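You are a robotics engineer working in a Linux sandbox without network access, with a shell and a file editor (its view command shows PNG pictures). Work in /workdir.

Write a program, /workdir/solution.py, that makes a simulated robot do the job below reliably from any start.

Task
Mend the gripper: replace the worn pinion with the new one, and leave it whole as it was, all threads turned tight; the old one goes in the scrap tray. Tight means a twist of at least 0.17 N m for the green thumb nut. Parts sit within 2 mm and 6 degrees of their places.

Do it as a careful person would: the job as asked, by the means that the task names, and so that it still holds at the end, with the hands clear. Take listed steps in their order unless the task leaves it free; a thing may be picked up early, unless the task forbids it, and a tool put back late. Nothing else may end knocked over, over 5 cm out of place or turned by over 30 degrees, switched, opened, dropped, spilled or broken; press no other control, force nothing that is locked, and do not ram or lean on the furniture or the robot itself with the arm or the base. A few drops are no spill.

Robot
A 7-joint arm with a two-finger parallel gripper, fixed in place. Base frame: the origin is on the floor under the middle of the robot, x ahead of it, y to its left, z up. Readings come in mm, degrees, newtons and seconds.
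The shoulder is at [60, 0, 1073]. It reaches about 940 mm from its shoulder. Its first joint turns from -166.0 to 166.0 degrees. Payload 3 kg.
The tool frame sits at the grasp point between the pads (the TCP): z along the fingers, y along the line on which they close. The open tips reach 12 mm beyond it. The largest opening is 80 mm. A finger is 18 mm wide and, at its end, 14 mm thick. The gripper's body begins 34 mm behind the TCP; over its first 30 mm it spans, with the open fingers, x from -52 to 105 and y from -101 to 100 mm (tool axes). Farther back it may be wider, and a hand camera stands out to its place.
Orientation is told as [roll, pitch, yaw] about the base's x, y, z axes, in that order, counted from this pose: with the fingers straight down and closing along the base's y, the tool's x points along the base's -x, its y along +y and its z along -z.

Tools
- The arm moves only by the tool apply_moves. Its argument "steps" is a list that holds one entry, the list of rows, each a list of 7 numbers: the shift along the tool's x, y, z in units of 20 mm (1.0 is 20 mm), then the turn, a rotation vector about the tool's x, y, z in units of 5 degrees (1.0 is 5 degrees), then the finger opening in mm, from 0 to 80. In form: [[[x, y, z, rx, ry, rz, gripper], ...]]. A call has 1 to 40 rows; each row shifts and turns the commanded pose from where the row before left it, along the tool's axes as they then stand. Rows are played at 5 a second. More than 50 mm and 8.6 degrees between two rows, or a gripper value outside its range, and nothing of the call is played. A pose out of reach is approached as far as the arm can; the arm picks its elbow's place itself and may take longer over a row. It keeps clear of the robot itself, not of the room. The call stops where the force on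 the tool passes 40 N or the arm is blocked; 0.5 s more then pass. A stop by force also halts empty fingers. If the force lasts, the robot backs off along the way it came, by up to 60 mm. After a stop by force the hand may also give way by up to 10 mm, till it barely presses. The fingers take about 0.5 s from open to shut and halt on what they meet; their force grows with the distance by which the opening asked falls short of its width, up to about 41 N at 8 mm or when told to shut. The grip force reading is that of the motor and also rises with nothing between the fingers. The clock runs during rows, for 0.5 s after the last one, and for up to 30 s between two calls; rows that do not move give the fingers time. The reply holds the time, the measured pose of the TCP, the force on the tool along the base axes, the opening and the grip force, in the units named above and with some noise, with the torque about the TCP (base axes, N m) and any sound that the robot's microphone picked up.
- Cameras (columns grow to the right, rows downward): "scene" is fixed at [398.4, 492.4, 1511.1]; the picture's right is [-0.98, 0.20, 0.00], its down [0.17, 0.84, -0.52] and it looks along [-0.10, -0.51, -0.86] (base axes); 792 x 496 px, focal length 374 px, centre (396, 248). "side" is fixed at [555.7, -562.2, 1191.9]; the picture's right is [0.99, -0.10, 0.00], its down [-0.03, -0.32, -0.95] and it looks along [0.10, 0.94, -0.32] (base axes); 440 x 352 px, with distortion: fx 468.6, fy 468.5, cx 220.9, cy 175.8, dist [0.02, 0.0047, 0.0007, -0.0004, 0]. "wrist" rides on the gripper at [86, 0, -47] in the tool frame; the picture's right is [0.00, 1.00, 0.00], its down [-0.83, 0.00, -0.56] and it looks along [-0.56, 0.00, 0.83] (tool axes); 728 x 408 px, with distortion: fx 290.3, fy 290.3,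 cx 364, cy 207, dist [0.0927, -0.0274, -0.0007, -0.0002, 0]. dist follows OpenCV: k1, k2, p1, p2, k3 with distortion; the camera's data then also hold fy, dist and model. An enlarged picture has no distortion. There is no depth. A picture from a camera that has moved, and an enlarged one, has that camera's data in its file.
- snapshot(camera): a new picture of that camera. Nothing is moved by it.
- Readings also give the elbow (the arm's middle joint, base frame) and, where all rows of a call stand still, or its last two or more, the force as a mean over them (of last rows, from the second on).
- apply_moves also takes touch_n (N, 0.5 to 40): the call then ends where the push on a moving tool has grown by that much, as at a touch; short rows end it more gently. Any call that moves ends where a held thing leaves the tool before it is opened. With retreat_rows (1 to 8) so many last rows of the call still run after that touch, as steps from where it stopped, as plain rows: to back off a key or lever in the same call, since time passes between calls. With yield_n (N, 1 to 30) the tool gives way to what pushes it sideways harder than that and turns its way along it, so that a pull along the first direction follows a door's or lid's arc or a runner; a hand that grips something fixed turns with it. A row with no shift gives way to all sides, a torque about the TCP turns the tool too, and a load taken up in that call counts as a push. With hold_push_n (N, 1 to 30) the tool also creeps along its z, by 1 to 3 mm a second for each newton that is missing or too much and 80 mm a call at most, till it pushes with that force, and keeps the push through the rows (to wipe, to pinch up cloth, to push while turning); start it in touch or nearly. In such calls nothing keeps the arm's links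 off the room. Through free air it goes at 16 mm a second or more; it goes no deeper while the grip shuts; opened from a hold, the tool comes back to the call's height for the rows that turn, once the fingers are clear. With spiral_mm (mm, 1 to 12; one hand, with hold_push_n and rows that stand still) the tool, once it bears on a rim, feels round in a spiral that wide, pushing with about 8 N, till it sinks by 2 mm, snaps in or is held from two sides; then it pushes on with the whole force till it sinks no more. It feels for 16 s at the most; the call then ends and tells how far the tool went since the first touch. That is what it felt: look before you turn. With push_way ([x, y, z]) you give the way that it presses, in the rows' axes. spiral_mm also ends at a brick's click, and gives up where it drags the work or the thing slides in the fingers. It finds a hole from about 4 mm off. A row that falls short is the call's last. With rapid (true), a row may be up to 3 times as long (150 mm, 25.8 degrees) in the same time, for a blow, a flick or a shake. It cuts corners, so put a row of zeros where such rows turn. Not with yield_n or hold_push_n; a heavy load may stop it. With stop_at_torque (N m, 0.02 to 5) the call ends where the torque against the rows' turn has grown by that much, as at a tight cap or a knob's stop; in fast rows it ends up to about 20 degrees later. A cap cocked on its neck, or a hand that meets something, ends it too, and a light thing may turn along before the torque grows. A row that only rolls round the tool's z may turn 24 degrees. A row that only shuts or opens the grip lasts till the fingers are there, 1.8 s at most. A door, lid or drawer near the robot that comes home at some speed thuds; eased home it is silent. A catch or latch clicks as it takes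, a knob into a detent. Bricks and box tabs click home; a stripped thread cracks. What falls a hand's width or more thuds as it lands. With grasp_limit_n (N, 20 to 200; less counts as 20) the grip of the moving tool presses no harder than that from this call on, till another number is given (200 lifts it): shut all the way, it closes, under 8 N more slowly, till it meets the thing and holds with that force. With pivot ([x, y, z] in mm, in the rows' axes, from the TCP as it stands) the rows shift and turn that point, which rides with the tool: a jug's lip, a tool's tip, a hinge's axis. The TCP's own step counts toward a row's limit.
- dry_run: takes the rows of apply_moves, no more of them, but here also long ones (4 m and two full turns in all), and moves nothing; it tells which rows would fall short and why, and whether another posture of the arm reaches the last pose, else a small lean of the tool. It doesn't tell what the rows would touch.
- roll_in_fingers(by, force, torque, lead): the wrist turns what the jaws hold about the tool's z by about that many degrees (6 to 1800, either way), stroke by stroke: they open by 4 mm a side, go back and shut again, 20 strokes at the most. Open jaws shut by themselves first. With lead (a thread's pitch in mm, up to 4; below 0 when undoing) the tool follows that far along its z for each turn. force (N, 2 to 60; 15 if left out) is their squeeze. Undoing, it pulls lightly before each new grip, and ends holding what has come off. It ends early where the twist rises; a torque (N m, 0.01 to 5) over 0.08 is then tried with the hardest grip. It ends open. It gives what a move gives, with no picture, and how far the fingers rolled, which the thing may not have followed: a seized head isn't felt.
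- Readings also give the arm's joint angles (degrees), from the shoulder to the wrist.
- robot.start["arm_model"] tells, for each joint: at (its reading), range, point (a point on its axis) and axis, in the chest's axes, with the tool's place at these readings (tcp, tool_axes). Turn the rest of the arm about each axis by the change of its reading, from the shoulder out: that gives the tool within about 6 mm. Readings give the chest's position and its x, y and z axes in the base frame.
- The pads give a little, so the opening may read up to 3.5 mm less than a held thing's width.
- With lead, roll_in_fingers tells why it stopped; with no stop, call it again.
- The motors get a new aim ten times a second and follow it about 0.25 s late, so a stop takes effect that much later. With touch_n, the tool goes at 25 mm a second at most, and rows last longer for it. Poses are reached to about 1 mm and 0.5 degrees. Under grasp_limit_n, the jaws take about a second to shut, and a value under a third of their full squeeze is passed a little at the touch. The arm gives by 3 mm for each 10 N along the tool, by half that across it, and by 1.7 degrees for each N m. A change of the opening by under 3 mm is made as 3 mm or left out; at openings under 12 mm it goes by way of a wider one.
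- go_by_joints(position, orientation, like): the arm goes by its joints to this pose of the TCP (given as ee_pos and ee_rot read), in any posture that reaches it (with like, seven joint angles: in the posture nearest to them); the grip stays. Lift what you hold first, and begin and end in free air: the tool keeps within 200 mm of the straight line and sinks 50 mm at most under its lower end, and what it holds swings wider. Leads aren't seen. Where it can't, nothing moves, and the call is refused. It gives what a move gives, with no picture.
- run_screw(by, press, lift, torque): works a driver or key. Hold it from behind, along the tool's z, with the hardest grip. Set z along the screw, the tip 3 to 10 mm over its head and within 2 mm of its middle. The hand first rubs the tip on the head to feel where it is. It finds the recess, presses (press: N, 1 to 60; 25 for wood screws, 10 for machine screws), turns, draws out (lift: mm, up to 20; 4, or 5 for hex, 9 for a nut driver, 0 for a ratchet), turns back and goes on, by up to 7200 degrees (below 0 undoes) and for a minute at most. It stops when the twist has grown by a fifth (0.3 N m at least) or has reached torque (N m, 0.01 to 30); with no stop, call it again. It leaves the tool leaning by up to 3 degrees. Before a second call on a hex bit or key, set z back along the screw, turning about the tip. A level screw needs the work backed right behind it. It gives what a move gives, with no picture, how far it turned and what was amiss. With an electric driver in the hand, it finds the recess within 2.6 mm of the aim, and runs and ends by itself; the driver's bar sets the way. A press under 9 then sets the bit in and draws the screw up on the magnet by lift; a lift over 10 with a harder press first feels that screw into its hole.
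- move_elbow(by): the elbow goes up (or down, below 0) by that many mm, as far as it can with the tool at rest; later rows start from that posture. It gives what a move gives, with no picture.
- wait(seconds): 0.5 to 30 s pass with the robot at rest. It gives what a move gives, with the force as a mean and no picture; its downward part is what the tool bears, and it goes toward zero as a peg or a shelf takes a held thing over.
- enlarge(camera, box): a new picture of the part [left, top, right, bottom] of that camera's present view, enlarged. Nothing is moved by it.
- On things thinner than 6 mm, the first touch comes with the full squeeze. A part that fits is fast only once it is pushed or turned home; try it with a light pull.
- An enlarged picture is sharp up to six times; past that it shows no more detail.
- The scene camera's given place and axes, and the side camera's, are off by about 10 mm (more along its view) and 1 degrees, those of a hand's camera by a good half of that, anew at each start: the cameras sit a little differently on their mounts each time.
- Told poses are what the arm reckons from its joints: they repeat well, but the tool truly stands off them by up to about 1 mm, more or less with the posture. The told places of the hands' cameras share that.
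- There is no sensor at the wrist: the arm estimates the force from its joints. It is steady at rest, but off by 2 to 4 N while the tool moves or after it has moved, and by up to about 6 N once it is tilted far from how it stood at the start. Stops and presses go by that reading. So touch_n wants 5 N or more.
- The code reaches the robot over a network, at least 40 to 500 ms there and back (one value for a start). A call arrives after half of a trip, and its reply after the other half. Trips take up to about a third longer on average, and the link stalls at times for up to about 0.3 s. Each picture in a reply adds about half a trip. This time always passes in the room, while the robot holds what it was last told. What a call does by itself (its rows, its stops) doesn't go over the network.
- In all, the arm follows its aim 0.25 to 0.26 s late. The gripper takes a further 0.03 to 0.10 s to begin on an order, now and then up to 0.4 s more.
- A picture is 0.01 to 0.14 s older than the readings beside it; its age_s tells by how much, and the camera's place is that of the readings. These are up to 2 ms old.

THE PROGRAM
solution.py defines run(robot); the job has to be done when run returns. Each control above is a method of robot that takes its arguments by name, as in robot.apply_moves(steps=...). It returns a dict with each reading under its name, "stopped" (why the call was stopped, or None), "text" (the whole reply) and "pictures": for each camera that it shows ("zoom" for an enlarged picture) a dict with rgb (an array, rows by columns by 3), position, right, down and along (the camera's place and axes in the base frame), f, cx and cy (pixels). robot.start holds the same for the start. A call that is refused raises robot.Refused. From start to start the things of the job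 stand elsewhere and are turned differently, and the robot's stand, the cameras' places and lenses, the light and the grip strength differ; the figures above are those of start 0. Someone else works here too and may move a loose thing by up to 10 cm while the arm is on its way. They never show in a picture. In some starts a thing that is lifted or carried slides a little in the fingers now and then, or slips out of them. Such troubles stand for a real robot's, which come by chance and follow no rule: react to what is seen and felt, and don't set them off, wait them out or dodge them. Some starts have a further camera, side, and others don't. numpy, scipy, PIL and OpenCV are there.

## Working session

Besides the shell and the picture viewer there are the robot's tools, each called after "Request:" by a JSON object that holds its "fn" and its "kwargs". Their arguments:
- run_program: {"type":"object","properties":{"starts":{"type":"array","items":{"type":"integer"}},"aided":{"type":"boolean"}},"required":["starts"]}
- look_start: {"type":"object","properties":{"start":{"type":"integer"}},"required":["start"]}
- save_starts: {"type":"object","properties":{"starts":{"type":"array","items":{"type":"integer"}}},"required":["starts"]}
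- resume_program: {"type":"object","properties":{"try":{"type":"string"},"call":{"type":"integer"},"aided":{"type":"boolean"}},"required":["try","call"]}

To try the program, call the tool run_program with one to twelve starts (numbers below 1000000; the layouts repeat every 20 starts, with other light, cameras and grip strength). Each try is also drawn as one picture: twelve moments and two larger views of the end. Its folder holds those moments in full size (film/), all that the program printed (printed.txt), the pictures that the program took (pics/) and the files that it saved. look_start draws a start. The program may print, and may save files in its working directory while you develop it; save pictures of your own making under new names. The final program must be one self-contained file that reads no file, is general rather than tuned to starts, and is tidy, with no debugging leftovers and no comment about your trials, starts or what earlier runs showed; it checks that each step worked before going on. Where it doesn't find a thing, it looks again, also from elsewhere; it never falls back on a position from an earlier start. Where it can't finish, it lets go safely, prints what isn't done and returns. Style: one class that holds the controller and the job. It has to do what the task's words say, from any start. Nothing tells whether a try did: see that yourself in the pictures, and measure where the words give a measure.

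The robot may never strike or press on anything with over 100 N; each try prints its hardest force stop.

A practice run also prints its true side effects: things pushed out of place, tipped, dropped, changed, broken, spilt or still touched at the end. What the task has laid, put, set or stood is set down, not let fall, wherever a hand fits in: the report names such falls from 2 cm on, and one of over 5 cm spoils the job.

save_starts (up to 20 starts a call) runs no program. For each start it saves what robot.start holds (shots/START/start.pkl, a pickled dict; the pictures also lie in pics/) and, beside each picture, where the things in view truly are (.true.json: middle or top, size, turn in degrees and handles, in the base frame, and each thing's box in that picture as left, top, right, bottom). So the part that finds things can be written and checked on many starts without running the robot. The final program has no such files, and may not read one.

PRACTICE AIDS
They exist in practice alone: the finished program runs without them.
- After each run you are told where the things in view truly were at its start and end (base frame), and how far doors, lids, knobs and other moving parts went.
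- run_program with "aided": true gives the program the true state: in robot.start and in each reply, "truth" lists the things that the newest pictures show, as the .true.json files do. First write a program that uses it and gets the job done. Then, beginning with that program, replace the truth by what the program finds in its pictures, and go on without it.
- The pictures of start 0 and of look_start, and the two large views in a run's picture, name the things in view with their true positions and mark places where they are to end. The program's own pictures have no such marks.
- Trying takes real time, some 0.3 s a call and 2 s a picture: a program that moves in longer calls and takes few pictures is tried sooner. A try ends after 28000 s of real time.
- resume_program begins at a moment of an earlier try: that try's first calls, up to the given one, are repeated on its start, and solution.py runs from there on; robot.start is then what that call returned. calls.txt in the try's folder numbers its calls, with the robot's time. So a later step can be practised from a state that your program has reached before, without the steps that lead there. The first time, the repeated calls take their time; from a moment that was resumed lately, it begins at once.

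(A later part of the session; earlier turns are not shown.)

```bash
cd /workdir; grep -n -E 'DROP|TROUBLE|GRASP|SHAPE|PUT|== |TRUTH' runs/036_start3019/log.txt | cut -c1-230 | sed -n '28,110p'
```

```text
234:== look_at_seat new pinion
240:   TRUTH jaw 7.4 -11.5 90.7 y0 t0; jaw -7.4 10.4 90.7 y-180 t0; pinion 0.3 -0.2 68.7 y103 t0; bridge -131.3 124.2 19.7 y2 t0; nut -115.6 -52.6 5.7 y-70 t0; nut 75.9 140.6 5.7 y-95 t0; pinion 22.4 -205.9 14.7 y-8 t0; tray 21.0 
241:== restore_jaws 
242:== jaw_places 
248:   TRUTH jaw 7.4 -11.5 90.7 y0 t0; jaw -7.4 10.4 90.7 y-180 t0; pinion 0.3 -0.2 68.7 y103 t0; bridge -131.3 124.2 19.7 y2 t0; nut -115.6 -52.6 5.7 y-70 t0; nut 75.9 140.6 5.7 y-95 t0; pinion 22.4 -205.9 14.7 y-8 t0; tray 21.0 
249:== fit collar
250:== pick collar
251:== locate collar
256:   GRASP collar [-130.6 46.8 13.5] [0.0 0.0 0.0] grip -4.5,19 open 33 straight True cost -40 cpu 0.6
264:== thread_on 
267:DROP ('collar', 'on') -34.7 12.5 132.7
270:TROUBLE fit collar it slipped out of the fingers
271:== free_hand 
274:== look_at_seat collar
282:   TRUTH jaw 7.4 -11.5 90.7 y0 t0; jaw -7.4 10.4 90.7 y-180 t0; pinion 0.3 -0.2 68.7 y103 t0; bridge -131.3 124.2 19.7 y2 t0; nut -115.6 -52.6 5.7 y-70 t0; nut 75.9 140.6 5.7 y-95 t0; pinion 22.4 -205.9 14.7 y-8 t0; tray 21.0 
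283:== fit collar
284:== pick collar
285:== locate collar
292:== candidates collar
294:== survey collar
310:   SHAPE collar views [217, 221, 223, 226, 229] from[-72.0 98.0 4.0] at[-78.2 98.0 4.7] tilt 2 x[0.25 -0.97 -0.02] score 0.46 true brass collar err[-0.0 -0.1 1.0] tilt180 cpu 3
316:   GRASP collar [-78.2 98.1 13.5] [0.0 0.0 -34.9] grip -4.5,19 open 33 straight True cost -32 cpu 4.4
324:== locate collar
330:   GRASP collar [-78.3 98.1 13.5] [0.0 0.0 -34.9] grip -4.5,19 open 33 straight True cost -35 cpu 4.7
338:== locate collar
344:   GRASP collar [-78.2 98.2 13.5] [0.0 0.0 -34.9] grip -4.5,19 open 33 straight True cost -35 cpu 4.4
352:== locate collar
358:   GRASP collar [-78.1 98.2 13.5] [0.0 0.0 -34.9] grip -4.5,19 open 33 straight True cost -35 cpu 4.5
366:== locate collar
372:   GRASP collar [-78.3 98.0 13.5] [0.0 0.0 -34.9] grip -4.5,19 open 33 straight True cost -34 cpu 4.7
380:== locate collar
386:   GRASP collar [-78.2 98.1 13.5] [0.0 0.0 -34.9] grip -4.5,19 open 33 straight True cost -35 cpu 4.5
394:== locate collar
400:   GRASP collar [-78.3 98.3 13.5] [0.0 0.0 -34.9] grip -4.5,19 open 33 straight True cost -35 cpu 4.7
408:== locate collar
414:   GRASP collar [-78.2 98.2 13.5] [0.0 0.0 -34.9] grip -4.5,19 open 33 straight True cost -34 cpu 5.6
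422:== locate collar
428:   GRASP collar [-78.2 98.0 13.5] [0.0 0.0 -34.9] grip -4.5,19 open 33 straight True cost -35 cpu 5.6
436:== locate collar
442:   GRASP collar [-78.2 98.0 13.5] [0.0 0.0 -34.9] grip -4.5,19 open 33 straight True cost -35 cpu 6.3
450:== locate collar
456:   GRASP collar [-78.2 98.2 13.5] [0.0 0.0 -34.9] grip -4.5,19 open 33 straight True cost -35 cpu 4.9
464:== locate collar
470:   GRASP collar [-78.2 98.2 13.5] [0.0 0.0 -34.9] grip -4.5,19 open 33 straight True cost -35 cpu 2.9
478:TROUBLE fit collar it could not be taken
479:== free_hand 
482:== fit collar
483:== pick collar
484:== locate collar
490:   GRASP collar [-78.2 98.1 13.5] [0.0 0.0 -34.9] grip -4.5,19 open 33 straight True cost -35 cpu 5.8
498:== locate collar
504:   GRASP collar [-78.3 98.1 13.5] [0.0 0.0 -34.9] grip -4.5,19 open 33 straight True cost -34 cpu 7.2
512:== locate collar
518:   GRASP collar [-78.1 98.0 13.5] [0.0 0.0 -34.9] grip -4.5,19 open 33 straight True cost -34 cpu 5.9
526:== locate collar
532:   GRASP collar [-78.2 98.2 13.5] [0.0 0.0 -34.9] grip -4.5,19 open 33 straight True cost -35 cpu 4.4
540:== locate collar
546:   GRASP collar [-78.1 98.4 13.5] [0.0 0.0 -34.9] grip -4.5,19 open 33 straight True cost -35 cpu 5.3
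554:== locate collar
560:   GRASP collar [-78.4 98.3 13.5] [0.0 0.0 -34.9] grip -4.5,19 open 33 straight True cost -35 cpu 5.4
568:== locate collar
574:   GRASP collar [-78.2 98.1 13.5] [0.0 0.0 -34.9] grip -4.5,19 open 33 straight True cost -34 cpu 3.4
582:== locate collar
588:   GRASP collar [-78.1 98.2 13.5] [0.0 0.0 -34.9] grip -4.5,19 open 33 straight True cost -35 cpu 5.6
596:== locate collar
602:   GRASP collar [-78.1 98.4 13.5] [0.0 0.0 -34.9] grip -4.5,19 open 33 straight True cost -35 cpu 5.5
610:== locate collar
616:   GRASP collar [-78.2 98.0 13.5] [0.0 0.0 -34.9] grip -4.5,19 open 33 straight True cost -34 cpu 2.4
624:== locate collar
630:   GRASP collar [-78.2 98.2 13.5] [0.0 0.0 -34.9] grip -4.5,19 open 33 straight True cost -35 cpu 5.4
638:== locate collar
644:   GRASP collar [-78.2 98.2 13.5] [0.0 0.0 -34.9] grip -4.5,19 open 33 straight True cost -35 cpu 4.2
652:TROUBLE fit collar it could not be taken
653:== free_hand 
656:== fit collar
657:== pick collar
658:== locate collar
664:   GRASP collar [-78.1 98.1 13.5] [0.0 0.0 -34.9] grip -4.5,19 open 33 straight True cost -34 cpu 3.5
672:== locate collar
678:   GRASP collar [-78.1 98.1 13.5] [0.0 0.0 -34.9] grip -4.5,19 open 33 straight True cost -34 cpu 4.8
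686:== locate collar
692:   GRASP collar [-78.2 98.1 13.5] [0.0 0.0 -34.9] grip -4.5,19 open 33 straight True cost -35 cpu 4.8
700:== locate collar
```

```bash
cd /workdir; sed -n '310,340p' runs/036_start3019/log.txt | cut -c1-220; ls runs/036_start3019 | grep -E 'm2[34]' 
```

```text
   SHAPE collar views [217, 221, 223, 226, 229] from[-72.0 98.0 4.0] at[-78.2 98.0 4.7] tilt 2 x[0.25 -0.97 -0.02] score 0.46 true brass collar err[-0.0 -0.1 1.0] tilt180 cpu 3
#230 461s dropping<travel [-91.3 120.9 104.0] [-0.2 0.1 165.0] F[-0.7 -0.4 -0.1] Mz-0.05 w50.1 g0 J[16 39 33 110 -32 40 -98] 
#231 462s dropping<travel [-91.7 121.6 93.1] [-0.2 0.1 165.1] F[0.4 0.0 0.7] Mz-0.11 w50.1 g0 J[16 40 32 110 -32 40 -97] 
#232 look look_down<inspect
   match inspect v232 at[-78.20 98.14 9.00] d[0.10 0.30 0.00] yaw -75.7 score 0.45 col 0.94 err[0.0 0.1 0.8] tilt180
   survey -> True
   GRASP collar [-78.2 98.1 13.5] [0.0 0.0 -34.9] grip -4.5,19 open 33 straight True cost -32 cpu 4.4
#233 468s dropping<travel [-91.5 120.8 103.8] [0.2 0.0 165.1] F[-0.7 -0.8 0.8] Mz-0.06 w50.1 g0 J[16 39 33 110 -32 41 -98] 
#234 474s dropping<travel [-78.5 98.1 104.3] [-0.1 0.1 -35.0] F[-0.6 -0.7 0.0] Mz-0.02 w33.0 g0 J[49 35 -4 108 4 38 78] 
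#235 476s dropping<travel [-78.4 97.3 51.1] [-0.2 0.1 -35.0] F[-1.0 -0.1 0.0] Mz-0.02 w33.0 g0 J[48 41 -4 106 4 33 77] 
#236 478s dropping<feel [-77.9 97.6 21.4] [-0.1 0.0 -35.0] F[-0.6 0.3 -0.6] Mz0.2 w33.0 g0 J[48 45 -3 105 5 31 77] 
#237 479s dropping<feel [-78.2 97.4 12.8] [-0.1 0.1 -35.0] F[0.2 -1.7 0.0] Mz0.01 w33.0 g0 J[48 46 -3 104 5 30 77] 
#238 look pick<fit
   match pick v238 at[-77.56 103.64 9.00] d[0.64 5.50 0.00] yaw -75.7 score 0.10 col 0.00 err[0.7 5.6 0.8] tilt180
== locate collar
#239 482s dropping<travel [-78.5 98.2 104.1] [-0.1 0.0 -34.9] F[-1.9 0.1 0.2] Mz-0.09 w33.0 g0 J[49 35 -4 108 4 38 78] 
#240 486s dropping<travel [-68.4 123.0 104.0] [0.1 0.1 115.0] F[-1.5 -1.0 1.0] Mz-0.06 w50.1 g0 J[24 39 24 104 -23 42 -53] 
#241 488s dropping<travel [-68.4 123.2 93.5] [0.1 0.1 114.9] F[-0.2 -0.5 0.1] Mz-0.07 w50.1 g0 J[25 40 24 104 -24 41 -53] 
#242 look look_down<inspect
   match inspect v242 at[-78.26 98.08 9.00] d[-0.07 -0.07 0.00] yaw -75.7 score 0.41 col 0.93 err[-0.0 -0.0 0.8] tilt180
   GRASP collar [-78.3 98.1 13.5] [0.0 0.0 -34.9] grip -4.5,19 open 33 straight True cost -35 cpu 4.7
#243 494s dropping<travel [-68.4 122.9 104.4] [0.1 0.1 114.9] F[0.3 0.0 -0.4] Mz-0.1 w50.1 g0 J[24 39 24 104 -23 42 -53] 
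#244 499s dropping<travel [-78.1 98.2 104.0] [0.1 0.1 -34.9] F[0.2 -0.9 0.2] Mz-0.02 w33.0 g0 J[48 35 -4 108 4 37 78] 
#245 500s dropping<travel [-78.1 97.8 51.1] [0.1 0.1 -34.8] F[-0.6 -1.0 1.5] Mz-0.03 w33.0 g0 J[48 41 -3 106 4 33 77] 
#246 502s dropping<feel [-77.8 97.7 21.1] [0.1 0.1 -34.8] F[-1.0 0.3 0.5] Mz-0.07 w33.0 g0 J[48 45 -3 105 4 30 77] 
#247 504s dropping<feel [-78.2 97.5 13.8] [0.1 0.1 -34.8] F[-0.5 -0.7 0.4] Mz0.08 w33.0 g0 J[48 46 -3 104 4 30 77] 
#248 look pick<fit
   match pick v248 at[-77.07 103.69 9.00] d[1.19 5.61 0.00] yaw -75.7 score 0.12 col 0.00 err[1.1 5.6 0.8] tilt180
== locate collar
#249 506s dropping<travel [-78.2 97.9 104.4] [0.2 0.1 -34.8] F[-0.1 -0.9 0.4] Mz-0.31 w33.0 g0 J[48 35 -4 108 4 37 78] 
#250 511s dropping<travel [-68.8 123.0 103.5] [0.1 0.1 114.8] F[0.9 -0.1 0.5] Mz-0.04 w50.1 g0 J[24 39 25 104 -24 41 -53] 
m232_inspect.jpg
m238_pick.jpg
m242_inspect.jpg
m248_pick.jpg
```

View /workdir/runs/036_start3019/m238_pick.jpg

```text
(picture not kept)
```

```bash
cd /workdir; grep -n -E 'DROP|TROUBLE|GRASP|SHAPE|PUT|TRUTH' runs/036_start3000/log.txt | cut -c1-260 | sed -n '18,50p'
```

```text
337:   TRUTH jaw 6.8 -10.2 91.0 y0 t0; jaw -8.1 10.3 91.0 y-180 t0; pinion -136.8 32.8 11.0 y87 t0; bridge -132.3 -165.2 20.0 y4 t0; nut -147.6 235.7 6.0 y43 t0; nut 59.7 140.5 6.0 y-6 t0; pinion 20.5 -218.8 15.0 y-98 t0; tray 20.5 -220.2 14.0 y0 t0
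350:   TRUTH jaw 6.8 -10.2 91.0 y0 t0; jaw -8.1 10.3 91.0 y-180 t0; pinion -136.8 32.8 11.0 y87 t0; bridge -132.3 -165.2 20.0 y4 t0; nut -147.6 235.7 6.0 y43 t0; nut 59.7 140.5 6.0 y-6 t0; pinion 20.5 -218.8 15.0 y-98 t0; tray 20.5 -220.2 14.0 y0 t0
357:   GRASP new pinion [-136.5 33.2 26.5] [0.0 0.0 44.7] grip -5,16 open 30 straight True cost -42 cpu 1.5
380:   TRUTH jaw 7.5 -10.9 91.0 y0 t0; jaw -8.1 10.3 91.0 y-180 t0; pinion -0.3 -0.3 69.0 y-179 t0; bridge -132.3 -165.2 20.0 y4 t0; nut -147.6 235.7 6.0 y43 t0; nut 59.7 140.5 6.0 y-6 t0; pinion 20.5 -218.8 15.0 y-98 t0; tray 20.5 -220.2 14.0 y0 t0
388:   TRUTH jaw 7.5 -10.9 91.0 y0 t0; jaw -8.1 10.3 91.0 y-180 t0; pinion -0.3 -0.3 69.0 y-179 t0; bridge -132.3 -165.2 20.0 y4 t0; nut -147.6 235.7 6.0 y43 t0; nut 59.7 140.5 6.0 y-6 t0; pinion 20.5 -218.8 15.0 y-98 t0; tray 20.5 -220.2 14.0 y0 t0
396:   GRASP collar [-19.1 140.1 13.5] [0.0 0.0 -33.8] grip -4.5,19 open 33 straight True cost -38 cpu 0.8
421:   TRUTH jaw 7.5 -10.9 91.0 y0 t0; jaw -8.1 10.3 91.0 y-180 t0; pinion -0.3 -0.3 69.0 y-179 t0; collar -0.3 -0.3 84.0 y0 t0; bridge -132.3 -165.2 20.0 y4 t0; nut -147.6 235.7 6.0 y43 t0; nut 59.7 140.5 6.0 y-6 t0; pinion 20.5 -218.8 15.0 y-98 t0; tray 20.5
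428:   GRASP bridge [-131.3 -164.7 39.6] [-0.0 0.0 138.8] grip -5,21 open 35 straight True cost -42 cpu 1.3
438:DROP ('bridge', 'on') -48.2 -59.8 177.4
441:TROUBLE fit bridge it slipped out of the fingers
453:   TRUTH jaw 7.5 -10.9 91.0 y0 t0; jaw -8.1 10.3 91.0 y-180 t0; pinion -0.3 -0.3 69.0 y-179 t0; collar -0.3 -0.3 84.0 y0 t0; bridge -131.3 198.3 -700.0 y90 t180; nut -147.6 235.7 6.0 y43 t0; nut 59.7 140.5 6.0 y-6 t0; pinion 20.5 -218.8 15.0 y-98 t0; tray 
491:   SHAPE bridge views [342, 344, 346, 348, 350] from[-18.7 -45.9 69.4] at[-4.4 -10.8 77.7] tilt 1 x[0.19 0.98 -0.00] score 0.00 true gripper bridge err[126.9 -209.1 777.7] tilt180 cpu 20
492:   SHAPE bridge views [342, 344, 346, 348, 350] from[-18.7 -45.9 69.4] at[-7.6 -7.6 73.6] tilt 84 x[0.38 0.92 0.01] score 0.00 true gripper bridge err[123.7 -205.9 773.6] tilt180 cpu 38
493:   SHAPE bridge views [342, 344, 346, 348, 350] from[-18.7 -45.9 69.4] at[-7.1 -8.1 73.7] tilt 83 x[0.40 0.92 0.00] score 0.00 true gripper bridge err[124.1 -206.4 773.7] tilt180 cpu 43
494:   SHAPE bridge views [342, 344, 346, 348, 350] from[-18.7 -45.9 69.4] at[-6.7 -8.4 73.8] tilt 83 x[0.39 0.92 -0.00] score 0.00 true gripper bridge err[124.5 -206.7 773.8] tilt180 cpu 29
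495:   SHAPE bridge views [342, 344, 346, 348, 350] from[-18.7 -45.9 69.4] at[-21.5 -21.8 72.4] tilt 89 x[0.59 -0.81 0.04] score 0.00 true gripper bridge err[109.8 -220.0 772.4] tilt180 cpu 29
496:   SHAPE bridge views [342, 344, 346, 348, 350] from[-18.7 -45.9 69.4] at[-21.7 -21.7 72.4] tilt 85 x[0.58 -0.81 0.04] score 0.00 true gripper bridge err[109.6 -220.0 772.4] tilt180 cpu 20
497:   SHAPE bridge views [342, 344, 346, 348, 350] from[-18.7 -45.9 69.4] at[-6.8 -8.4 73.9] tilt 83 x[0.39 0.92 -0.00] score 0.00 true gripper bridge err[124.5 -206.7 773.9] tilt180 cpu 36
533:   SHAPE bridge views [371, 373, 375, 377] from[219.9 -14.2 36.1] at[264.7 -10.7 21.5] tilt 2 x[0.83 0.55 -0.03] score 0.23 true gripper bridge err[396.0 -209.0 721.5] tilt180 cpu 7
534:   SHAPE bridge views [371, 373, 375, 377] from[219.9 -14.2 36.1] at[249.3 4.1 31.9] tilt 100 x[0.95 0.15 -0.28] score 0.26 true gripper bridge err[380.6 -194.2 731.9] tilt180 cpu 15
535:   SHAPE bridge views [371, 373, 375, 377] from[219.9 -14.2 36.1] at[220.4 8.3 48.3] tilt 129 x[0.26 -0.67 -0.69] score 0.21 true gripper bridge err[351.7 -190.0 748.3] tilt180 cpu 12
536:   SHAPE bridge views [371, 373, 375, 377] from[219.9 -14.2 36.1] at[250.0 -2.2 30.2] tilt 23 x[0.95 0.09 -0.30] score 0.29 true gripper bridge err[381.3 -200.4 730.2] tilt180 cpu 14
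537:   SHAPE bridge views [371, 373, 375, 377] from[219.9 -14.2 36.1] at[220.1 6.4 46.9] tilt 128 x[0.77 -0.02 -0.64] score 0.24 true gripper bridge err[351.4 -191.9 746.9] tilt180 cpu 17
538:   SHAPE bridge views [371, 373, 375, 377] from[219.9 -14.2 36.1] at[230.9 1.8 41.9] tilt 50 x[0.32 -0.73 -0.60] score 0.23 true gripper bridge err[362.2 -196.5 741.9] tilt180 cpu 14
539:   SHAPE bridge views [371, 373, 375, 377] from[219.9 -14.2 36.1] at[250.1 -2.6 30.3] tilt 24 x[0.95 0.08 -0.29] score 0.28 true gripper bridge err[381.4 -200.9 730.3] tilt180 cpu 11
552:   SHAPE bridge views [379, 381, 383, 385, 387] from[-18.7 -45.9 69.4] at[-4.5 -10.7 77.9] tilt 1 x[0.19 0.98 -0.01] score 0.00 true gripper bridge err[126.8 -209.0 777.9] tilt180 cpu 14
553:   SHAPE bridge views [379, 381, 383, 385, 387] from[-18.7 -45.9 69.4] at[-21.8 -22.9 72.7] tilt 84 x[0.57 -0.82 0.05] score 0.00 true gripper bridge err[109.5 -221.2 772.7] tilt180 cpu 20
554:   SHAPE bridge views [379, 381, 383, 385, 387] from[-18.7 -45.9 69.4] at[-7.3 -8.0 74.1] tilt 81 x[0.40 0.92 0.02] score 0.00 true gripper bridge err[124.0 -206.2 774.1] tilt180 cpu 32
555:   SHAPE bridge views [379, 381, 383, 385, 387] from[-18.7 -45.9 69.4] at[-21.8 -22.9 72.5] tilt 84 x[0.58 -0.82 0.05] score 0.00 true gripper bridge err[109.5 -221.2 772.5] tilt180 cpu 35
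556:   SHAPE bridge views [379, 381, 383, 385, 387] from[-18.7 -45.9 69.4] at[-22.4 -22.4 72.2] tilt 88 x[0.59 -0.81 0.02] score 0.00 true gripper bridge err[108.9 -220.7 772.2] tilt180 cpu 18
557:   SHAPE bridge views [379, 381, 383, 385, 387] from[-18.7 -45.9 69.4] at[-21.6 -22.6 72.2] tilt 88 x[0.59 -0.81 0.02] score 0.00 true gripper bridge err[109.7 -220.9 772.2] tilt180 cpu 25
558:   SHAPE bridge views [379, 381, 383, 385, 387] from[-18.7 -45.9 69.4] at[-7.1 -8.1 74.1] tilt 84 x[0.39 0.92 0.00] score 0.00 true gripper bridge err[124.2 -206.4 774.1] tilt180 cpu 31
560:TROUBLE fit bridge it was not found
```

```bash
cd /workdir; grep -n -E 'DROP|TROUBLE|GRASP|SHAPE|PUT' runs/036_start3013/log.txt | cut -c1-220 | sed -n '6,60p'
```

```text
217:   GRASP new pinion [-53.2 89.0 26.3] [0.0 -22.0 19.4] grip -5,16 open 30 straight False cost 56 cpu 2.6
226:   PUT new pinion [-151.3 141.4 26.4] [0.0 -22.0 22.5] tilt 0
238:   GRASP new pinion [-146.7 139.8 26.5] [0.0 0.0 24.2] grip -5,16 open 30 straight True cost -42 cpu 1.1
277:   GRASP collar [-131.4 27.0 13.5] [0.0 0.0 42.2] grip -4.5,19 open 33 straight True cost -42 cpu 0.5
307:   GRASP bridge [-130.6 -181.0 39.6] [-0.0 0.0 132.2] grip -5,21 open 35 straight True cost -42 cpu 1.4
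317:DROP ('bridge', 'on') -8.0 -11.5 177.9
320:TROUBLE fit bridge it slipped out of the fingers
368:   SHAPE bridge views [260, 262, 264, 266, 268] from[45.9 -31.3 78.3] at[1.1 -30.9 78.6] tilt 1 x[1.00 0.08 -0.00] score 0.56 true gripper bridge err[1.7 0.7 -4.7] tilt180 cpu 11
370:   GRASP bridge [1.3 -31.3 99.4] [0.4 0.0 130.0] grip -5,21 open 35 straight False cost 35 cpu 2.4
387:   SHAPE bridge views [274, 276, 278, 280, 282] from[45.1 -30.9 80.2] at[1.6 -31.7 78.1] tilt 2 x[1.00 0.07 -0.01] score 0.53 true gripper bridge err[0.8 -0.1 -5.2] tilt180 cpu 13
389:   GRASP bridge [1.9 -32.2 98.9] [-0.9 0.0 -50.1] grip -5,21 open 35 straight False cost 45 cpu 4.5
406:   SHAPE bridge views [288, 290, 292, 294, 296] from[45.6 -31.8 79.8] at[2.1 -31.2 78.4] tilt 1 x[1.00 0.06 -0.02] score 0.48 true gripper bridge err[1.3 0.5 -4.9] tilt180 cpu 9
408:   GRASP bridge [2.9 -30.2 99.1] [1.3 10.0 120.2] grip -5,21 open 35 straight False cost 37 cpu 5.8
424:   SHAPE bridge views [301, 303, 305, 307, 309] from[46.1 -31.2 80.0] at[1.8 -31.6 78.3] tilt 1 x[1.00 0.06 -0.02] score 0.49 true gripper bridge err[1.6 0.8 -5.0] tilt180 cpu 13
426:   GRASP bridge [1.9 -32.6 99.0] [1.0 -10.0 119.8] grip -5,21 open 35 straight False cost 37 cpu 5.3
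442:   SHAPE bridge views [314, 316, 318, 320, 322] from[45.8 -31.6 79.9] at[1.6 -31.5 78.1] tilt 1 x[1.00 0.06 -0.02] score 0.52 true gripper bridge err[0.8 0.2 -5.2] tilt180 cpu 12
444:   GRASP bridge [1.9 -30.5 98.8] [1.1 10.0 138.7] grip -5,21 open 35 straight False cost 35 cpu 4.8
461:   SHAPE bridge views [328, 330, 332, 334, 336] from[45.6 -31.5 79.8] at[2.6 -31.4 78.4] tilt 2 x[1.00 0.06 -0.02] score 0.51 true gripper bridge err[1.8 0.3 -4.9] tilt180 cpu 8
463:   GRASP bridge [2.6 -25.6 103.2] [1.2 0.0 140.0] grip -5,21 open 35 straight False cost 56 cpu 6.3
479:   SHAPE bridge views [341, 343, 345, 347, 349] from[46.6 -31.4 80.0] at[1.8 -31.7 78.2] tilt 2 x[1.00 0.06 -0.02] score 0.49 true gripper bridge err[1.7 0.6 -5.1] tilt180 cpu 11
481:   GRASP bridge [2.0 -32.5 98.9] [-1.0 10.0 -60.2] grip -5,21 open 35 straight False cost 50 cpu 4.7
497:   SHAPE bridge views [354, 356, 358, 360, 362] from[43.8 -29.7 82.8] at[1.5 -31.5 78.0] tilt 1 x[1.00 0.06 -0.01] score 0.53 true gripper bridge err[0.7 0.2 -5.3] tilt180 cpu 11
499:   GRASP bridge [1.3 -25.8 100.8] [-0.6 0.0 -40.1] grip -5,21 open 35 straight False cost 60 cpu 4.5
515:   SHAPE bridge views [367, 369, 371, 373, 375] from[45.5 -31.5 79.7] at[1.6 -31.3 78.5] tilt 1 x[1.00 0.04 -0.02] score 0.47 true gripper bridge err[0.8 0.4 -4.8] tilt180 cpu 15
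517:   GRASP bridge [2.5 -27.9 102.7] [1.4 20.0 130.5] grip -5,21 open 35 straight False cost 57 cpu 5.8
534:   SHAPE bridge views [381, 383, 385, 387, 389] from[45.6 -31.3 80.1] at[2.0 -31.6 78.2] tilt 1 x[1.00 0.06 -0.02] score 0.52 true gripper bridge err[1.2 0.0 -5.1] tilt180 cpu 8
536:   GRASP bridge [2.2 -34.5 102.6] [1.0 -16.0 129.7] grip -5,21 open 35 straight False cost 56 cpu 8.0
553:   SHAPE bridge views [395, 397, 399, 401, 403] from[46.0 -31.7 79.9] at[1.7 -31.3 78.4] tilt 1 x[1.00 0.06 0.01] score 0.52 true gripper bridge err[0.9 0.3 -4.9] tilt180 cpu 8
555:   GRASP bridge [1.7 -32.7 99.1] [0.3 10.0 -41.2] grip -5,21 open 35 straight False cost 47 cpu 3.7
571:   SHAPE bridge views [408, 410, 412, 414, 416] from[43.6 -29.3 83.0] at[2.4 -30.4 78.4] tilt 2 x[1.00 0.04 -0.02] score 0.45 true gripper bridge err[0.9 0.6 -4.9] tilt180 cpu 9
572:   SHAPE bridge views [408, 410, 412, 414, 416] from[43.6 -29.3 83.0] at[2.5 -30.7 83.4] tilt 179 x[1.00 0.05 -0.01] score 0.62 true gripper bridge err[0.9 0.2 0.1] tilt180 cpu 19
574:   GRASP bridge [3.1 -36.2 104.1] [0.9 -32.0 137.6] grip -32,50 open 64 straight False cost 448 cpu 2.5
582:   PUT bridge [-120.8 205.7 22.2] [0.0 56.0 102.5] tilt 93
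589:TROUBLE fit bridge it could not be taken
608:   SHAPE bridge views [433, 435, 437, 439, 441] from[-135.6 182.8 15.4] at[-131.9 187.4 19.7] tilt 1 x[0.87 -0.48 0.00] score 0.16 true gripper bridge err[0.0 -1.7 4.4] tilt90 cpu 10
609:   SHAPE bridge views [433, 435, 437, 439, 441] from[-135.6 182.8 15.4] at[-130.9 189.4 16.1] tilt 90 x[0.83 -0.55 0.01] score 0.58 true gripper bridge err[1.0 0.3 0.8] tilt90 cpu 15
611:   GRASP bridge [-143.5 170.3 18.9] [-0.1 -26.0 101.6] grip -5,21 open 35 straight False cost 62 cpu 0.4
627:   SHAPE bridge views [446, 448, 450, 452, 454] from[-135.1 183.1 15.4] at[-131.3 187.9 20.0] tilt 2 x[0.88 -0.47 -0.00] score 0.17 true gripper bridge err[0.7 -1.2 4.7] tilt90 cpu 12
628:   SHAPE bridge views [446, 448, 450, 452, 454] from[-135.1 183.1 15.4] at[-130.9 189.8 16.2] tilt 92 x[0.83 -0.55 0.00] score 0.56 true gripper bridge err[1.0 0.7 0.9] tilt90 cpu 19
630:   GRASP bridge [-121.7 203.7 20.9] [-0.1 -26.0 101.5] grip -32,50 open 64 straight False cost 115 cpu 1.0
637:   PUT bridge [-127.1 211.6 14.5] [0.0 48.0 102.5] tilt 18
657:   SHAPE bridge views [468, 470, 472, 474, 476] from[-148.2 185.9 15.8] at[-142.1 187.3 20.0] tilt 2 x[0.77 -0.63 -0.00] score 0.18 true gripper bridge err[0.4 -1.1 4.7] tilt90 cpu 12
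658:   SHAPE bridge views [468, 470, 472, 474, 476] from[-148.2 185.9 15.8] at[-142.2 189.2 16.5] tilt 91 x[0.68 -0.73 -0.01] score 0.53 true gripper bridge err[0.3 0.8 1.2] tilt90 cpu 16
660:   GRASP bridge [-159.5 173.1 20.7] [0.4 -26.0 87.7] grip -5,21 open 35 straight False cost 66 cpu 1.0
677:   SHAPE bridge views [482, 484, 486, 488, 490] from[-148.5 185.0 15.5] at[-143.8 186.7 19.8] tilt 2 x[0.77 -0.63 -0.00] score 0.17 true gripper bridge err[-1.3 -1.7 4.5] tilt90 cpu 13
678:   SHAPE bridge views [482, 484, 486, 488, 490] from[-148.5 185.0 15.5] at[-141.7 189.1 15.7] tilt 92 x[0.68 -0.73 0.00] score 0.56 true gripper bridge err[0.8 0.8 0.4] tilt90 cpu 13
680:   GRASP bridge [-129.4 200.5 20.5] [-0.0 -26.0 87.8] grip -32,50 open 64 straight False cost 116 cpu 1.9
687:   PUT bridge [-126.8 212.2 14.5] [0.0 48.0 102.5] tilt 17
707:   SHAPE bridge views [504, 506, 508, 510, 512] from[-148.9 186.0 15.7] at[-143.0 189.3 19.9] tilt 1 x[0.81 -0.59 -0.00] score 0.18 true gripper bridge err[-0.5 -0.5 4.6] tilt90 cpu 14
708:   SHAPE bridge views [504, 506, 508, 510, 512] from[-148.9 186.0 15.7] at[-142.1 190.7 16.7] tilt 92 x[0.72 -0.69 0.01] score 0.48 true gripper bridge err[0.4 0.9 1.4] tilt90 cpu 16
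710:   GRASP bridge [-156.7 175.4 16.4] [-0.5 -16.0 91.5] grip -5,21 open 35 straight False cost 105 cpu 1.7
726:   SHAPE bridge views [517, 519, 521, 523, 525] from[-148.4 186.5 15.6] at[-143.6 187.9 19.7] tilt 1 x[0.80 -0.59 -0.00] score 0.16 true gripper bridge err[-1.1 -1.9 4.4] tilt90 cpu 14
727:   SHAPE bridge views [517, 519, 521, 523, 525] from[-148.4 186.5 15.6] at[-141.4 190.0 15.8] tilt 90 x[0.72 -0.69 0.01] score 0.61 true gripper bridge err[1.1 0.2 0.5] tilt90 cpu 19
729:   GRASP bridge [-129.9 202.1 20.3] [-0.4 -26.0 91.4] grip -32,50 open 64 straight False cost 111 cpu 2.1
736:   PUT bridge [-127.0 211.8 14.5] [0.0 48.0 102.5] tilt 16
```

```bash
cd /workdir; grep -n -E 'TRUTH|TROUBLE|DROP|NUDGE' runs/036_start3013/log.txt | cut -c1-150 | sed -n '5,30p'; sed -n '570,590p' runs/036_start3013/log.txt | cut -c1-200
```

```text
261:   TRUTH jaw 7.2 -11.1 90.3 y-0 t0; jaw -8.3 10.1 90.3 y180 t0; pinion -0.6 -0.5 68.3 y-0 t0; bridge -131.5 -180.7 19.3 y-3 t0; nut -117.3 -53.5 5
269:   TRUTH jaw 7.2 -11.1 90.3 y-0 t0; jaw -8.3 10.1 90.3 y180 t0; pinion -0.6 -0.5 68.3 y-0 t0; bridge -131.5 -180.7 19.3 y-3 t0; nut -117.3 -53.5 5
300:   TRUTH jaw 7.2 -11.1 90.3 y-0 t0; jaw -8.3 10.1 90.3 y180 t0; pinion -0.6 -0.5 68.3 y-0 t0; collar -0.6 -0.5 83.3 y-0 t0; bridge -131.5 -180.7 1
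317:DROP ('bridge', 'on') -8.0 -11.5 177.9
320:TROUBLE fit bridge it slipped out of the fingers
332:   TRUTH jaw 7.2 -14.0 90.3 y-0 t0; jaw -9.0 10.8 90.3 y180 t0; pinion -0.6 -0.5 68.3 y-5 t0; collar -0.6 -0.5 83.3 y-5 t0; bridge -0.6 -31.6 83.3
589:TROUBLE fit bridge it could not be taken
914:   TRUTH jaw -223.8 210.4 6.3 y8 t92; jaw -8.3 11.5 90.3 y180 t0; pinion -0.6 -0.5 68.3 y-6 t0; collar -0.6 -0.5 83.3 y-15 t0; bridge -0.6 -0.5 89
992:   TRUTH jaw -223.8 210.4 6.3 y8 t92; jaw -8.3 11.5 90.3 y180 t0; pinion -0.6 -0.5 68.3 y-6 t0; collar -0.6 -0.5 83.3 y-15 t0; bridge -0.6 -0.5 89
1012:DROP ('far nut', 'on') 27.3 60.0 152.8
1015:TROUBLE fit far nut it slipped out of the fingers
1027:   TRUTH jaw -223.8 210.4 6.3 y8 t92; jaw -8.3 11.5 90.3 y180 t0; pinion -0.6 -0.5 68.3 y-6 t0; collar -0.6 -0.5 83.3 y-15 t0; bridge -0.6 -0.5 8
1156:   TRUTH jaw -223.8 210.4 6.3 y8 t92; jaw -8.3 11.5 90.3 y-179 t0; pinion -0.6 -0.5 68.3 y-6 t0; bridge -0.6 -0.5 89.3 y-1 t0; nut -48.6 -0.5 101
1164:   TRUTH jaw -223.8 210.4 6.3 y8 t92; jaw -8.3 11.5 90.3 y-179 t0; pinion -0.6 -0.5 68.3 y-6 t0; bridge -0.6 -0.5 89.3 y-1 t0; nut -48.6 -0.5 101
1177:   TRUTH jaw -223.8 210.4 6.3 y8 t92; jaw -8.3 11.5 90.3 y-179 t0; pinion -0.6 -0.5 68.3 y-6 t0; bridge -0.6 -0.5 89.3 y-1 t0; nut -48.6 -0.5 101
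1190:   TRUTH jaw -223.8 210.4 6.3 y8 t92; jaw -8.3 11.5 90.3 y-179 t0; pinion -0.6 -0.5 68.3 y-6 t0; bridge -0.6 -0.5 89.3 y-1 t0; nut -48.6 -0.5 101
1203:   TRUTH jaw -223.8 210.4 6.3 y8 t92; jaw -8.3 11.5 90.3 y-179 t0; pinion -0.6 -0.5 68.3 y-6 t0; bridge -0.6 -0.5 89.3 y-1 t0; nut -48.6 -0.5 101
1216:   TRUTH jaw -223.8 210.4 6.3 y8 t92; jaw -8.3 11.5 90.3 y-179 t0; pinion -0.6 -0.5 68.3 y-6 t0; bridge -0.6 -0.5 89.3 y-1 t0; nut -48.6 -0.5 101
#416 look look_down<survey
   SHAPE bridge views [408, 410, 412, 414, 416] from[43.6 -29.3 83.0] at[2.4 -30.4 78.4] tilt 2 x[1.00 0.04 -0.02] score 0.45 true gripper bridge err[0.9 0.6 -4.9] tilt180 cpu 9
   SHAPE bridge views [408, 410, 412, 414, 416] from[43.6 -29.3 83.0] at[2.5 -30.7 83.4] tilt 179 x[1.00 0.05 -0.01] score 0.62 true gripper bridge err[0.9 0.2 0.1] tilt180 cpu 19
   survey -> True
   GRASP bridge [3.1 -36.2 104.1] [0.9 -32.0 137.6] grip -32,50 open 64 straight False cost 448 cpu 2.5
#417 986s dropping<travel [2.6 -36.2 152.2] [1.3 -32.1 137.2] F[0.8 0.2 0.2] Mz0.05 w64.0 g0 J[14 48 12 77 21 72 -124] 
#418 987s dropping<travel [2.7 -36.4 134.4] [1.3 -32.2 137.2] F[1.3 -1.1 -0.2] Mz-0.01 w64.0 g0 J[14 50 12 77 21 71 -124] 
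#419 989s dropping<feel [2.9 -36.2 112.1] [1.3 -32.2 137.2] F[1.1 -1.1 1.1] Mz0.24 w64.0 g0 J[15 52 10 76 22 69 -126] 
#420 990s dropping<feel [3.0 -36.2 104.4] [1.3 -32.2 137.2] F[0.5 -1.1 1.2] Mz0.0 w64.0 g0 J[15 53 10 76 22 69 -126] 
#421 992s dropping<grip [2.7 -36.1 104.6] [1.3 -32.2 137.2] F[0.4 -1.1 1.0] Mz0.19 w49.2 g40 J[15 53 10 76 22 69 -126] 
#422 994s dropping<feel [2.8 -35.7 129.6] [1.3 -32.2 137.2] F[0.0 -0.2 -2.6] Mz-0.08 w49.2 g40 J[15 50 10 77 22 70 -125] 
== lay_aside 
   PUT bridge [-120.8 205.7 22.2] [0.0 56.0 102.5] tilt 93
#423 997s dropping<travel [2.9 -36.1 178.5] [1.3 -32.2 137.2] F[0.9 0.3 -0.6] Mz0.12 w49.2 g40 J[14 46 11 77 21 74 -123] 
#424 1000s dropping<travel [-120.5 206.0 179.1] [-0.1 55.8 102.2] F[0.1 0.6 -0.7] Mz0.17 w49.2 g41 J[71 39 -10 93 -27 94 -32] 
#425 1001s dropping<travel [-120.0 205.6 52.2] [0.0 55.7 102.2] F[-0.6 0.2 0.1] Mz0.15 w49.2 g40 J[70 53 -10 88 -25 86 -28] 
#426 1002s dropping<feel [-120.5 205.5 38.6] [0.0 55.8 102.2] F[0.2 0.1 0.8] Mz0.31 w49.2 g40 J[70 55 -9 88 -25 85 -27] 
#427 1006s dropping<feel [-120.0 206.7 22.0] [0.0 56.0 102.2] F[0.4 1.4 1.4] Mz0.2 w49.2 g40 J[70 57 -9 86 -25 85 -27] stopped in row 15: TOUCH
#428 1007s dropping<grip [-120.0 206.7 21.9] [0.0 56.0 102.2] F[0.6 1.4 1.1] Mz0.2 w60.2 g0 J[70 57 -9 86 -25 85 -27] 
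TROUBLE fit bridge it could not be taken
== free_hand 
```

```bash
cd /workdir; for s in 3002 3006 3011 3017; do echo == $s; grep -E 'NUDGE|jaw_places ->|TRUTH jaw|TROUBLE|== fit|restore_jaws $' runs/036_start$s/log.txt | sed -E 's/(TRUTH jaw [^;]*;[^;]*;).*/\1/' | cut -c1-110 | awk '!/TRUTH/{printf "\n%s", $0; next}{printf " %s", $0}' | sed -n '1,34p' | sed -E 's/ +/ /g'; echo; done
```

```text
== 3002

 jaw_places -> [-48.55 48.61] TRUTH jaw 7.9 -10.5 90.5 y0 t0; jaw -8.1 11.5 90.5 y-180 t0;
TROUBLE remove bridge it slipped out of the fingers TRUTH jaw 7.9 -10.5 90.5 y0 t0; jaw -8.1 11.5 90.5 y-180 t0;
NUDGE 0 4.0
NUDGE 1 -4.7
== fit new pinion
== restore_jaws 
 jaw_places -> [-45.64 43.89] TRUTH jaw 7.9 -7.5 90.5 y0 t0; jaw -8.1 6.5 90.5 y-180 t0;
 jaw_places -> [-45.74 43.61] TRUTH jaw 7.9 -7.5 90.5 y0 t0; jaw -8.1 6.5 90.5 y-180 t0;
 jaw_places -> [-45.77 44.89] TRUTH jaw 7.9 -7.5 90.5 y0 t0; jaw -8.1 7.5 90.5 y-180 t0;
 jaw_places -> [-45.74 44.49] TRUTH jaw 7.9 -7.5 90.5 y0 t0; jaw -7.1 7.5 90.5 y-180 t0;
 jaw_places -> [-45.71 50.21] TRUTH jaw 7.9 -7.5 90.5 y0 t0; jaw -7.1 13.5 90.5 y-180 t0;
TROUBLE fit new pinion the jaws of the gripper do not stand as they did
== fit new pinion
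== restore_jaws 
 jaw_places -> [-47.02 50.42] TRUTH jaw 7.9 -8.5 90.5 y0 t0; jaw -7.1 13.5 90.5 y-180 t0;
 jaw_places -> [-47.02 47.86] TRUTH jaw 7.9 -8.5 90.5 y0 t0; jaw -7.1 10.5 90.5 y-180 t0;
 jaw_places -> [-46.39 47.8 ] TRUTH jaw 6.9 -8.5 90.5 y0 t0; jaw -7.1 10.5 90.5 y-180 t0;
 jaw_places -> [-47.27 47.58] TRUTH jaw 6.9 -9.5 90.5 y0 t0; jaw -7.1 10.5 90.5 y-180 t0;
 jaw_places -> [-48.24 47.67] TRUTH jaw 6.9 -10.5 90.5 y0 t0; jaw -7.1 10.5 90.5 y-180 t0; TRUTH jaw 6.9 -10.5 90.5 y0 t0; jaw -8.1 10.5 90.5 y-180 t0;
== restore_jaws 
 jaw_places -> [-48.17 47.86] TRUTH jaw 6.9 -10.5 90.5 y0 t0; jaw -8.1 10.5 90.5 y-180 t0;
== fit collar
TROUBLE fit collar it slipped out of the fingers TRUTH jaw 6.9 -10.5 90.5 y0 t0; jaw -8.1 12.5 90.5 y-180 t0;
== fit collar
TROUBLE fit collar there is no room to take it
== fit collar
TROUBLE fit collar there is no room to take it
== fit collar
TROUBLE fit collar there is no room to take it
== 3006

 jaw_places -> [-48.46 48.64] TRUTH jaw 8.0 -11.1 91.0 y0 t0; jaw -7.5 10.1 91.0 y-180 t0;
NUDGE 0 2.9
NUDGE 1 -1.3
== fit new pinion
== restore_jaws 
 jaw_places -> [-46.11 47.71] TRUTH jaw 8.0 -9.7 91.0 y0 t0; jaw -7.5 8.7 91.0 y-180 t0;
 jaw_places -> [-46.58 47.64] TRUTH jaw 8.0 -9.7 91.0 y0 t0; jaw -7.5 8.7 91.0 y-180 t0;
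 jaw_places -> [-47.24 47.61] TRUTH jaw 7.3 -10.4 91.0 y0 t0; jaw -7.5 8.7 91.0 y-180 t0;
 jaw_places -> [-47.17 47.39] TRUTH jaw 8.0 -9.7 91.0 y0 t0; jaw -7.5 8.7 91.0 y-180 t0;
 jaw_places -> [-47.89 47.3 ] TRUTH jaw 8.0 -11.1 91.0 y0 t0; jaw -7.5 8.7 91.0 y-180 t0;
TROUBLE fit new pinion the jaws of the gripper do not stand as they did
== fit new pinion
== restore_jaws 
 jaw_places -> [-47.55 47.67] TRUTH jaw 8.0 -11.1 91.0 y0 t0; jaw -6.8 9.4 91.0 y-180 t0; TRUTH jaw 8.0 -11.1 91.0 y-1 t0; jaw -7.5 10.1 91.0 y-180 t0;
== restore_jaws 
 jaw_places -> [-47.83 47.64] TRUTH jaw 8.0 -11.1 91.0 y-1 t0; jaw -7.5 10.1 91.0 y-180 t0;
 jaw_places -> [-47.8 47.49] TRUTH jaw 8.0 -11.1 91.0 y-1 t0; jaw -6.8 9.4 91.0 y-180 t0;
 jaw_places -> [-47.8 47.17] TRUTH jaw 8.0 -11.1 91.0 y-1 t0; jaw -7.5 8.7 91.0 y-180 t0;
 jaw_places -> [-47.83 47.52] TRUTH jaw 8.0 -11.1 91.0 y-1 t0; jaw -6.8 9.4 91.0 y-180 t0;
 jaw_places -> [-47.8 47.86] TRUTH jaw 8.0 -11.1 91.0 y-1 t0; jaw -6.8 9.4 91.0 y-180 t0;
== fit collar TRUTH jaw 8.0 -11.1 91.0 y-1 t0; jaw -6.8 9.4 91.0 y-180 t0;
== fit bridge TRUTH jaw 8.0 -11.1 91.0 y-1 t0; jaw -6.8 9.4 91.0 y-180 t0;
== fit near nut TRUTH jaw 8.0 -11.1 91.0 y-1 t0; jaw -6.8 9.4 91.0 y-180 t0;
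== fit far nut TRUTH jaw 8.0 -11.1 91.0 y-1 t0; jaw -6.8 9.4 91.0 y-180 t0;
== restore_jaws 
 jaw_places -> [-47.99 47.67] TRUTH jaw 8.0 -11.1 91.0 y-1 t0; jaw -6.8 9.4 91.0 y-180 t0;
== 3011

 jaw_places -> [-48.58 48.89] TRUTH jaw 7.6 -11.4 91.0 y0 t0; jaw -8.4 10.5 91.0 y-180 t0;
TROUBLE remove near nut it slipped out of the fingers TRUTH jaw 7.6 -11.4 91.0 y0 t0; jaw -8.4 10.5 91.0 y-180 t0;
NUDGE 0 2.0
NUDGE 1 -4.8
== fit new pinion
== restore_jaws 
 jaw_places -> [-45.64 44.71] TRUTH jaw 7.6 -8.4 91.0 y0 t0; jaw -8.4 6.5 91.0 y-180 t0;
 jaw_places -> [-45.42 46.11] TRUTH jaw 7.6 -8.4 91.0 y0 t0; jaw -8.4 7.5 91.0 y-180 t0;
 jaw_places -> [-45.61 45.99] TRUTH jaw 7.6 -8.4 91.0 y0 t0; jaw -8.4 7.5 91.0 y-180 t0;
 jaw_places -> [-44.89 45.77] TRUTH jaw 6.6 -7.4 91.0 y0 t0; jaw -8.4 7.5 91.0 y-180 t0;
 jaw_places -> [-50.89 45.8 ] TRUTH jaw 6.6 -13.4 91.0 y0 t0; jaw -8.4 7.5 91.0 y-180 t0;
TROUBLE fit new pinion the jaws of the gripper do not stand as they did
== fit new pinion
== restore_jaws 
 jaw_places -> [-50.99 47.3 ] TRUTH jaw 6.6 -13.4 91.0 y0 t0; jaw -8.4 9.5 91.0 y-180 t0;
 jaw_places -> [-48.33 47.3 ] TRUTH jaw 6.6 -11.4 91.0 y0 t0; jaw -8.4 9.5 91.0 y-180 t0;
 jaw_places -> [-48.33 47.02] TRUTH jaw 6.6 -11.4 91.0 y0 t0; jaw -8.4 8.5 91.0 y-180 t0;
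 jaw_places -> [-48.05 47.61] TRUTH jaw 6.6 -11.4 91.0 y0 t0; jaw -8.4 9.5 91.0 y-180 t0;
 jaw_places -> [-48.49 48.49] TRUTH jaw 6.6 -11.4 91.0 y0 t0; jaw -7.4 10.5 91.0 y-180 t0; TRUTH jaw 6.6 -11.4 91.0 y0 t0; jaw -7.4 10.5 91.0 y-180 t0;
== restore_jaws 
 jaw_places -> [-48.33 48.77] TRUTH jaw 6.6 -11.4 91.0 y0 t0; jaw -7.4 10.5 91.0 y-180 t0;
== fit collar TRUTH jaw 6.6 -11.4 91.0 y0 t0; jaw -7.4 10.5 91.0 y-180 t0;
== fit bridge TRUTH jaw 6.6 -11.4 91.0 y0 t0; jaw -7.4 10.5 91.0 y-180 t0;
== fit near nut TRUTH jaw 6.6 -11.4 91.0 y0 t0; jaw -7.4 10.5 91.0 y-180 t0;
== fit far nut TRUTH jaw 6.6 -11.4 91.0 y0 t0; jaw -7.4 10.5 91.0 y-180 t0;
== restore_jaws 
 jaw_places -> [-48.27 48.64] TRUTH jaw 6.6 -11.4 91.0 y0 t0; jaw -7.4 10.5 91.0 y-180 t0;
== 3017

 jaw_places -> [-48.64 48.52] TRUTH jaw 7.5 -12.3 90.5 y0 t0; jaw -8.1 10.3 90.5 y-180 t0;
TROUBLE remove near nut it slipped out of the fingers TRUTH jaw 7.5 -12.3 90.5 y0 t0; jaw -8.1 10.3 90.5 y-180 t0;
NUDGE 0 3.4
NUDGE 1 0.7
== fit new pinion
== restore_jaws 
 jaw_places -> [-44.86 48.21] TRUTH jaw 7.5 -8.0 90.5 y0 t0; jaw -8.1 8.9 90.5 y-180 t0;
 jaw_places -> [-45.36 47.99] TRUTH jaw 6.8 -8.7 90.5 y0 t0; jaw -8.1 8.9 90.5 y-180 t0;
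 jaw_places -> [-45.27 47.99] TRUTH jaw 6.8 -8.7 90.5 y0 t0; jaw -8.1 8.9 90.5 y-180 t0;
 jaw_places -> [-45.86 47.93] TRUTH jaw 7.5 -9.4 90.5 y0 t0; jaw -8.1 8.9 90.5 y-180 t0;
 jaw_places -> [-50.49 47.99] TRUTH jaw 7.5 -13.7 90.5 y0 t0; jaw -8.1 8.9 90.5 y-180 t0;
TROUBLE fit new pinion the jaws of the gripper do not stand as they did
== fit new pinion
== restore_jaws 
 jaw_places -> [-50.05 48.21] TRUTH jaw 7.5 -13.7 90.5 y0 t0; jaw -8.1 8.9 90.5 y-180 t0;
 jaw_places -> [-47.64 48.11] TRUTH jaw 7.5 -10.9 90.5 y0 t0; jaw -8.1 8.9 90.5 y-180 t0;
 jaw_places -> [-47.3 47.96] TRUTH jaw 7.5 -10.9 90.5 y0 t0; jaw -8.1 8.9 90.5 y-180 t0;
 jaw_places -> [-47.24 47.99] TRUTH jaw 7.5 -10.9 90.5 y0 t0; jaw -8.1 8.9 90.5 y-180 t0;
 jaw_places -> [-47.67 47.96] TRUTH jaw 6.8 -11.6 90.5 y0 t0; jaw -8.1 8.9 90.5 y-180 t0; TRUTH jaw 6.8 -11.6 90.5 y0 t0; jaw -8.1 8.9 90.5 y-180 t0;
== restore_jaws 
 jaw_places -> [-47.99 47.99] TRUTH jaw 6.8 -11.6 90.5 y0 t0; jaw -8.1 8.9 90.5 y-180 t0;
== fit collar TRUTH jaw 6.8 -11.6 90.5 y0 t0; jaw -8.1 8.9 90.5 y-180 t0;
== fit bridge
TROUBLE fit bridge it slipped out of the fingers TRUTH jaw 6.8 -11.6 90.5 y0 t0; jaw -8.1 10.3 90.5 y-180 t0;
== fit bridge TRUTH jaw 6.8 -11.6 90.5 y0 t0; jaw -8.1 10.3 90.5 y-180 t0;
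== fit near nut TRUTH jaw 6.8 -11.6 90.5 y0 t0; jaw -8.1 10.3 90.5 y-180 t0;
== fit far nut TRUTH jaw 6.8 -11.6 90.5 y0 t0; jaw -8.1 10.3 90.5 y-180 t0;
== restore_jaws 
 jaw_places -> [-47.77 48.71] TRUTH jaw 6.8 -11.6 90.5 y0 t0; jaw -8.1 10.3 90.5 y-180 t0;
```

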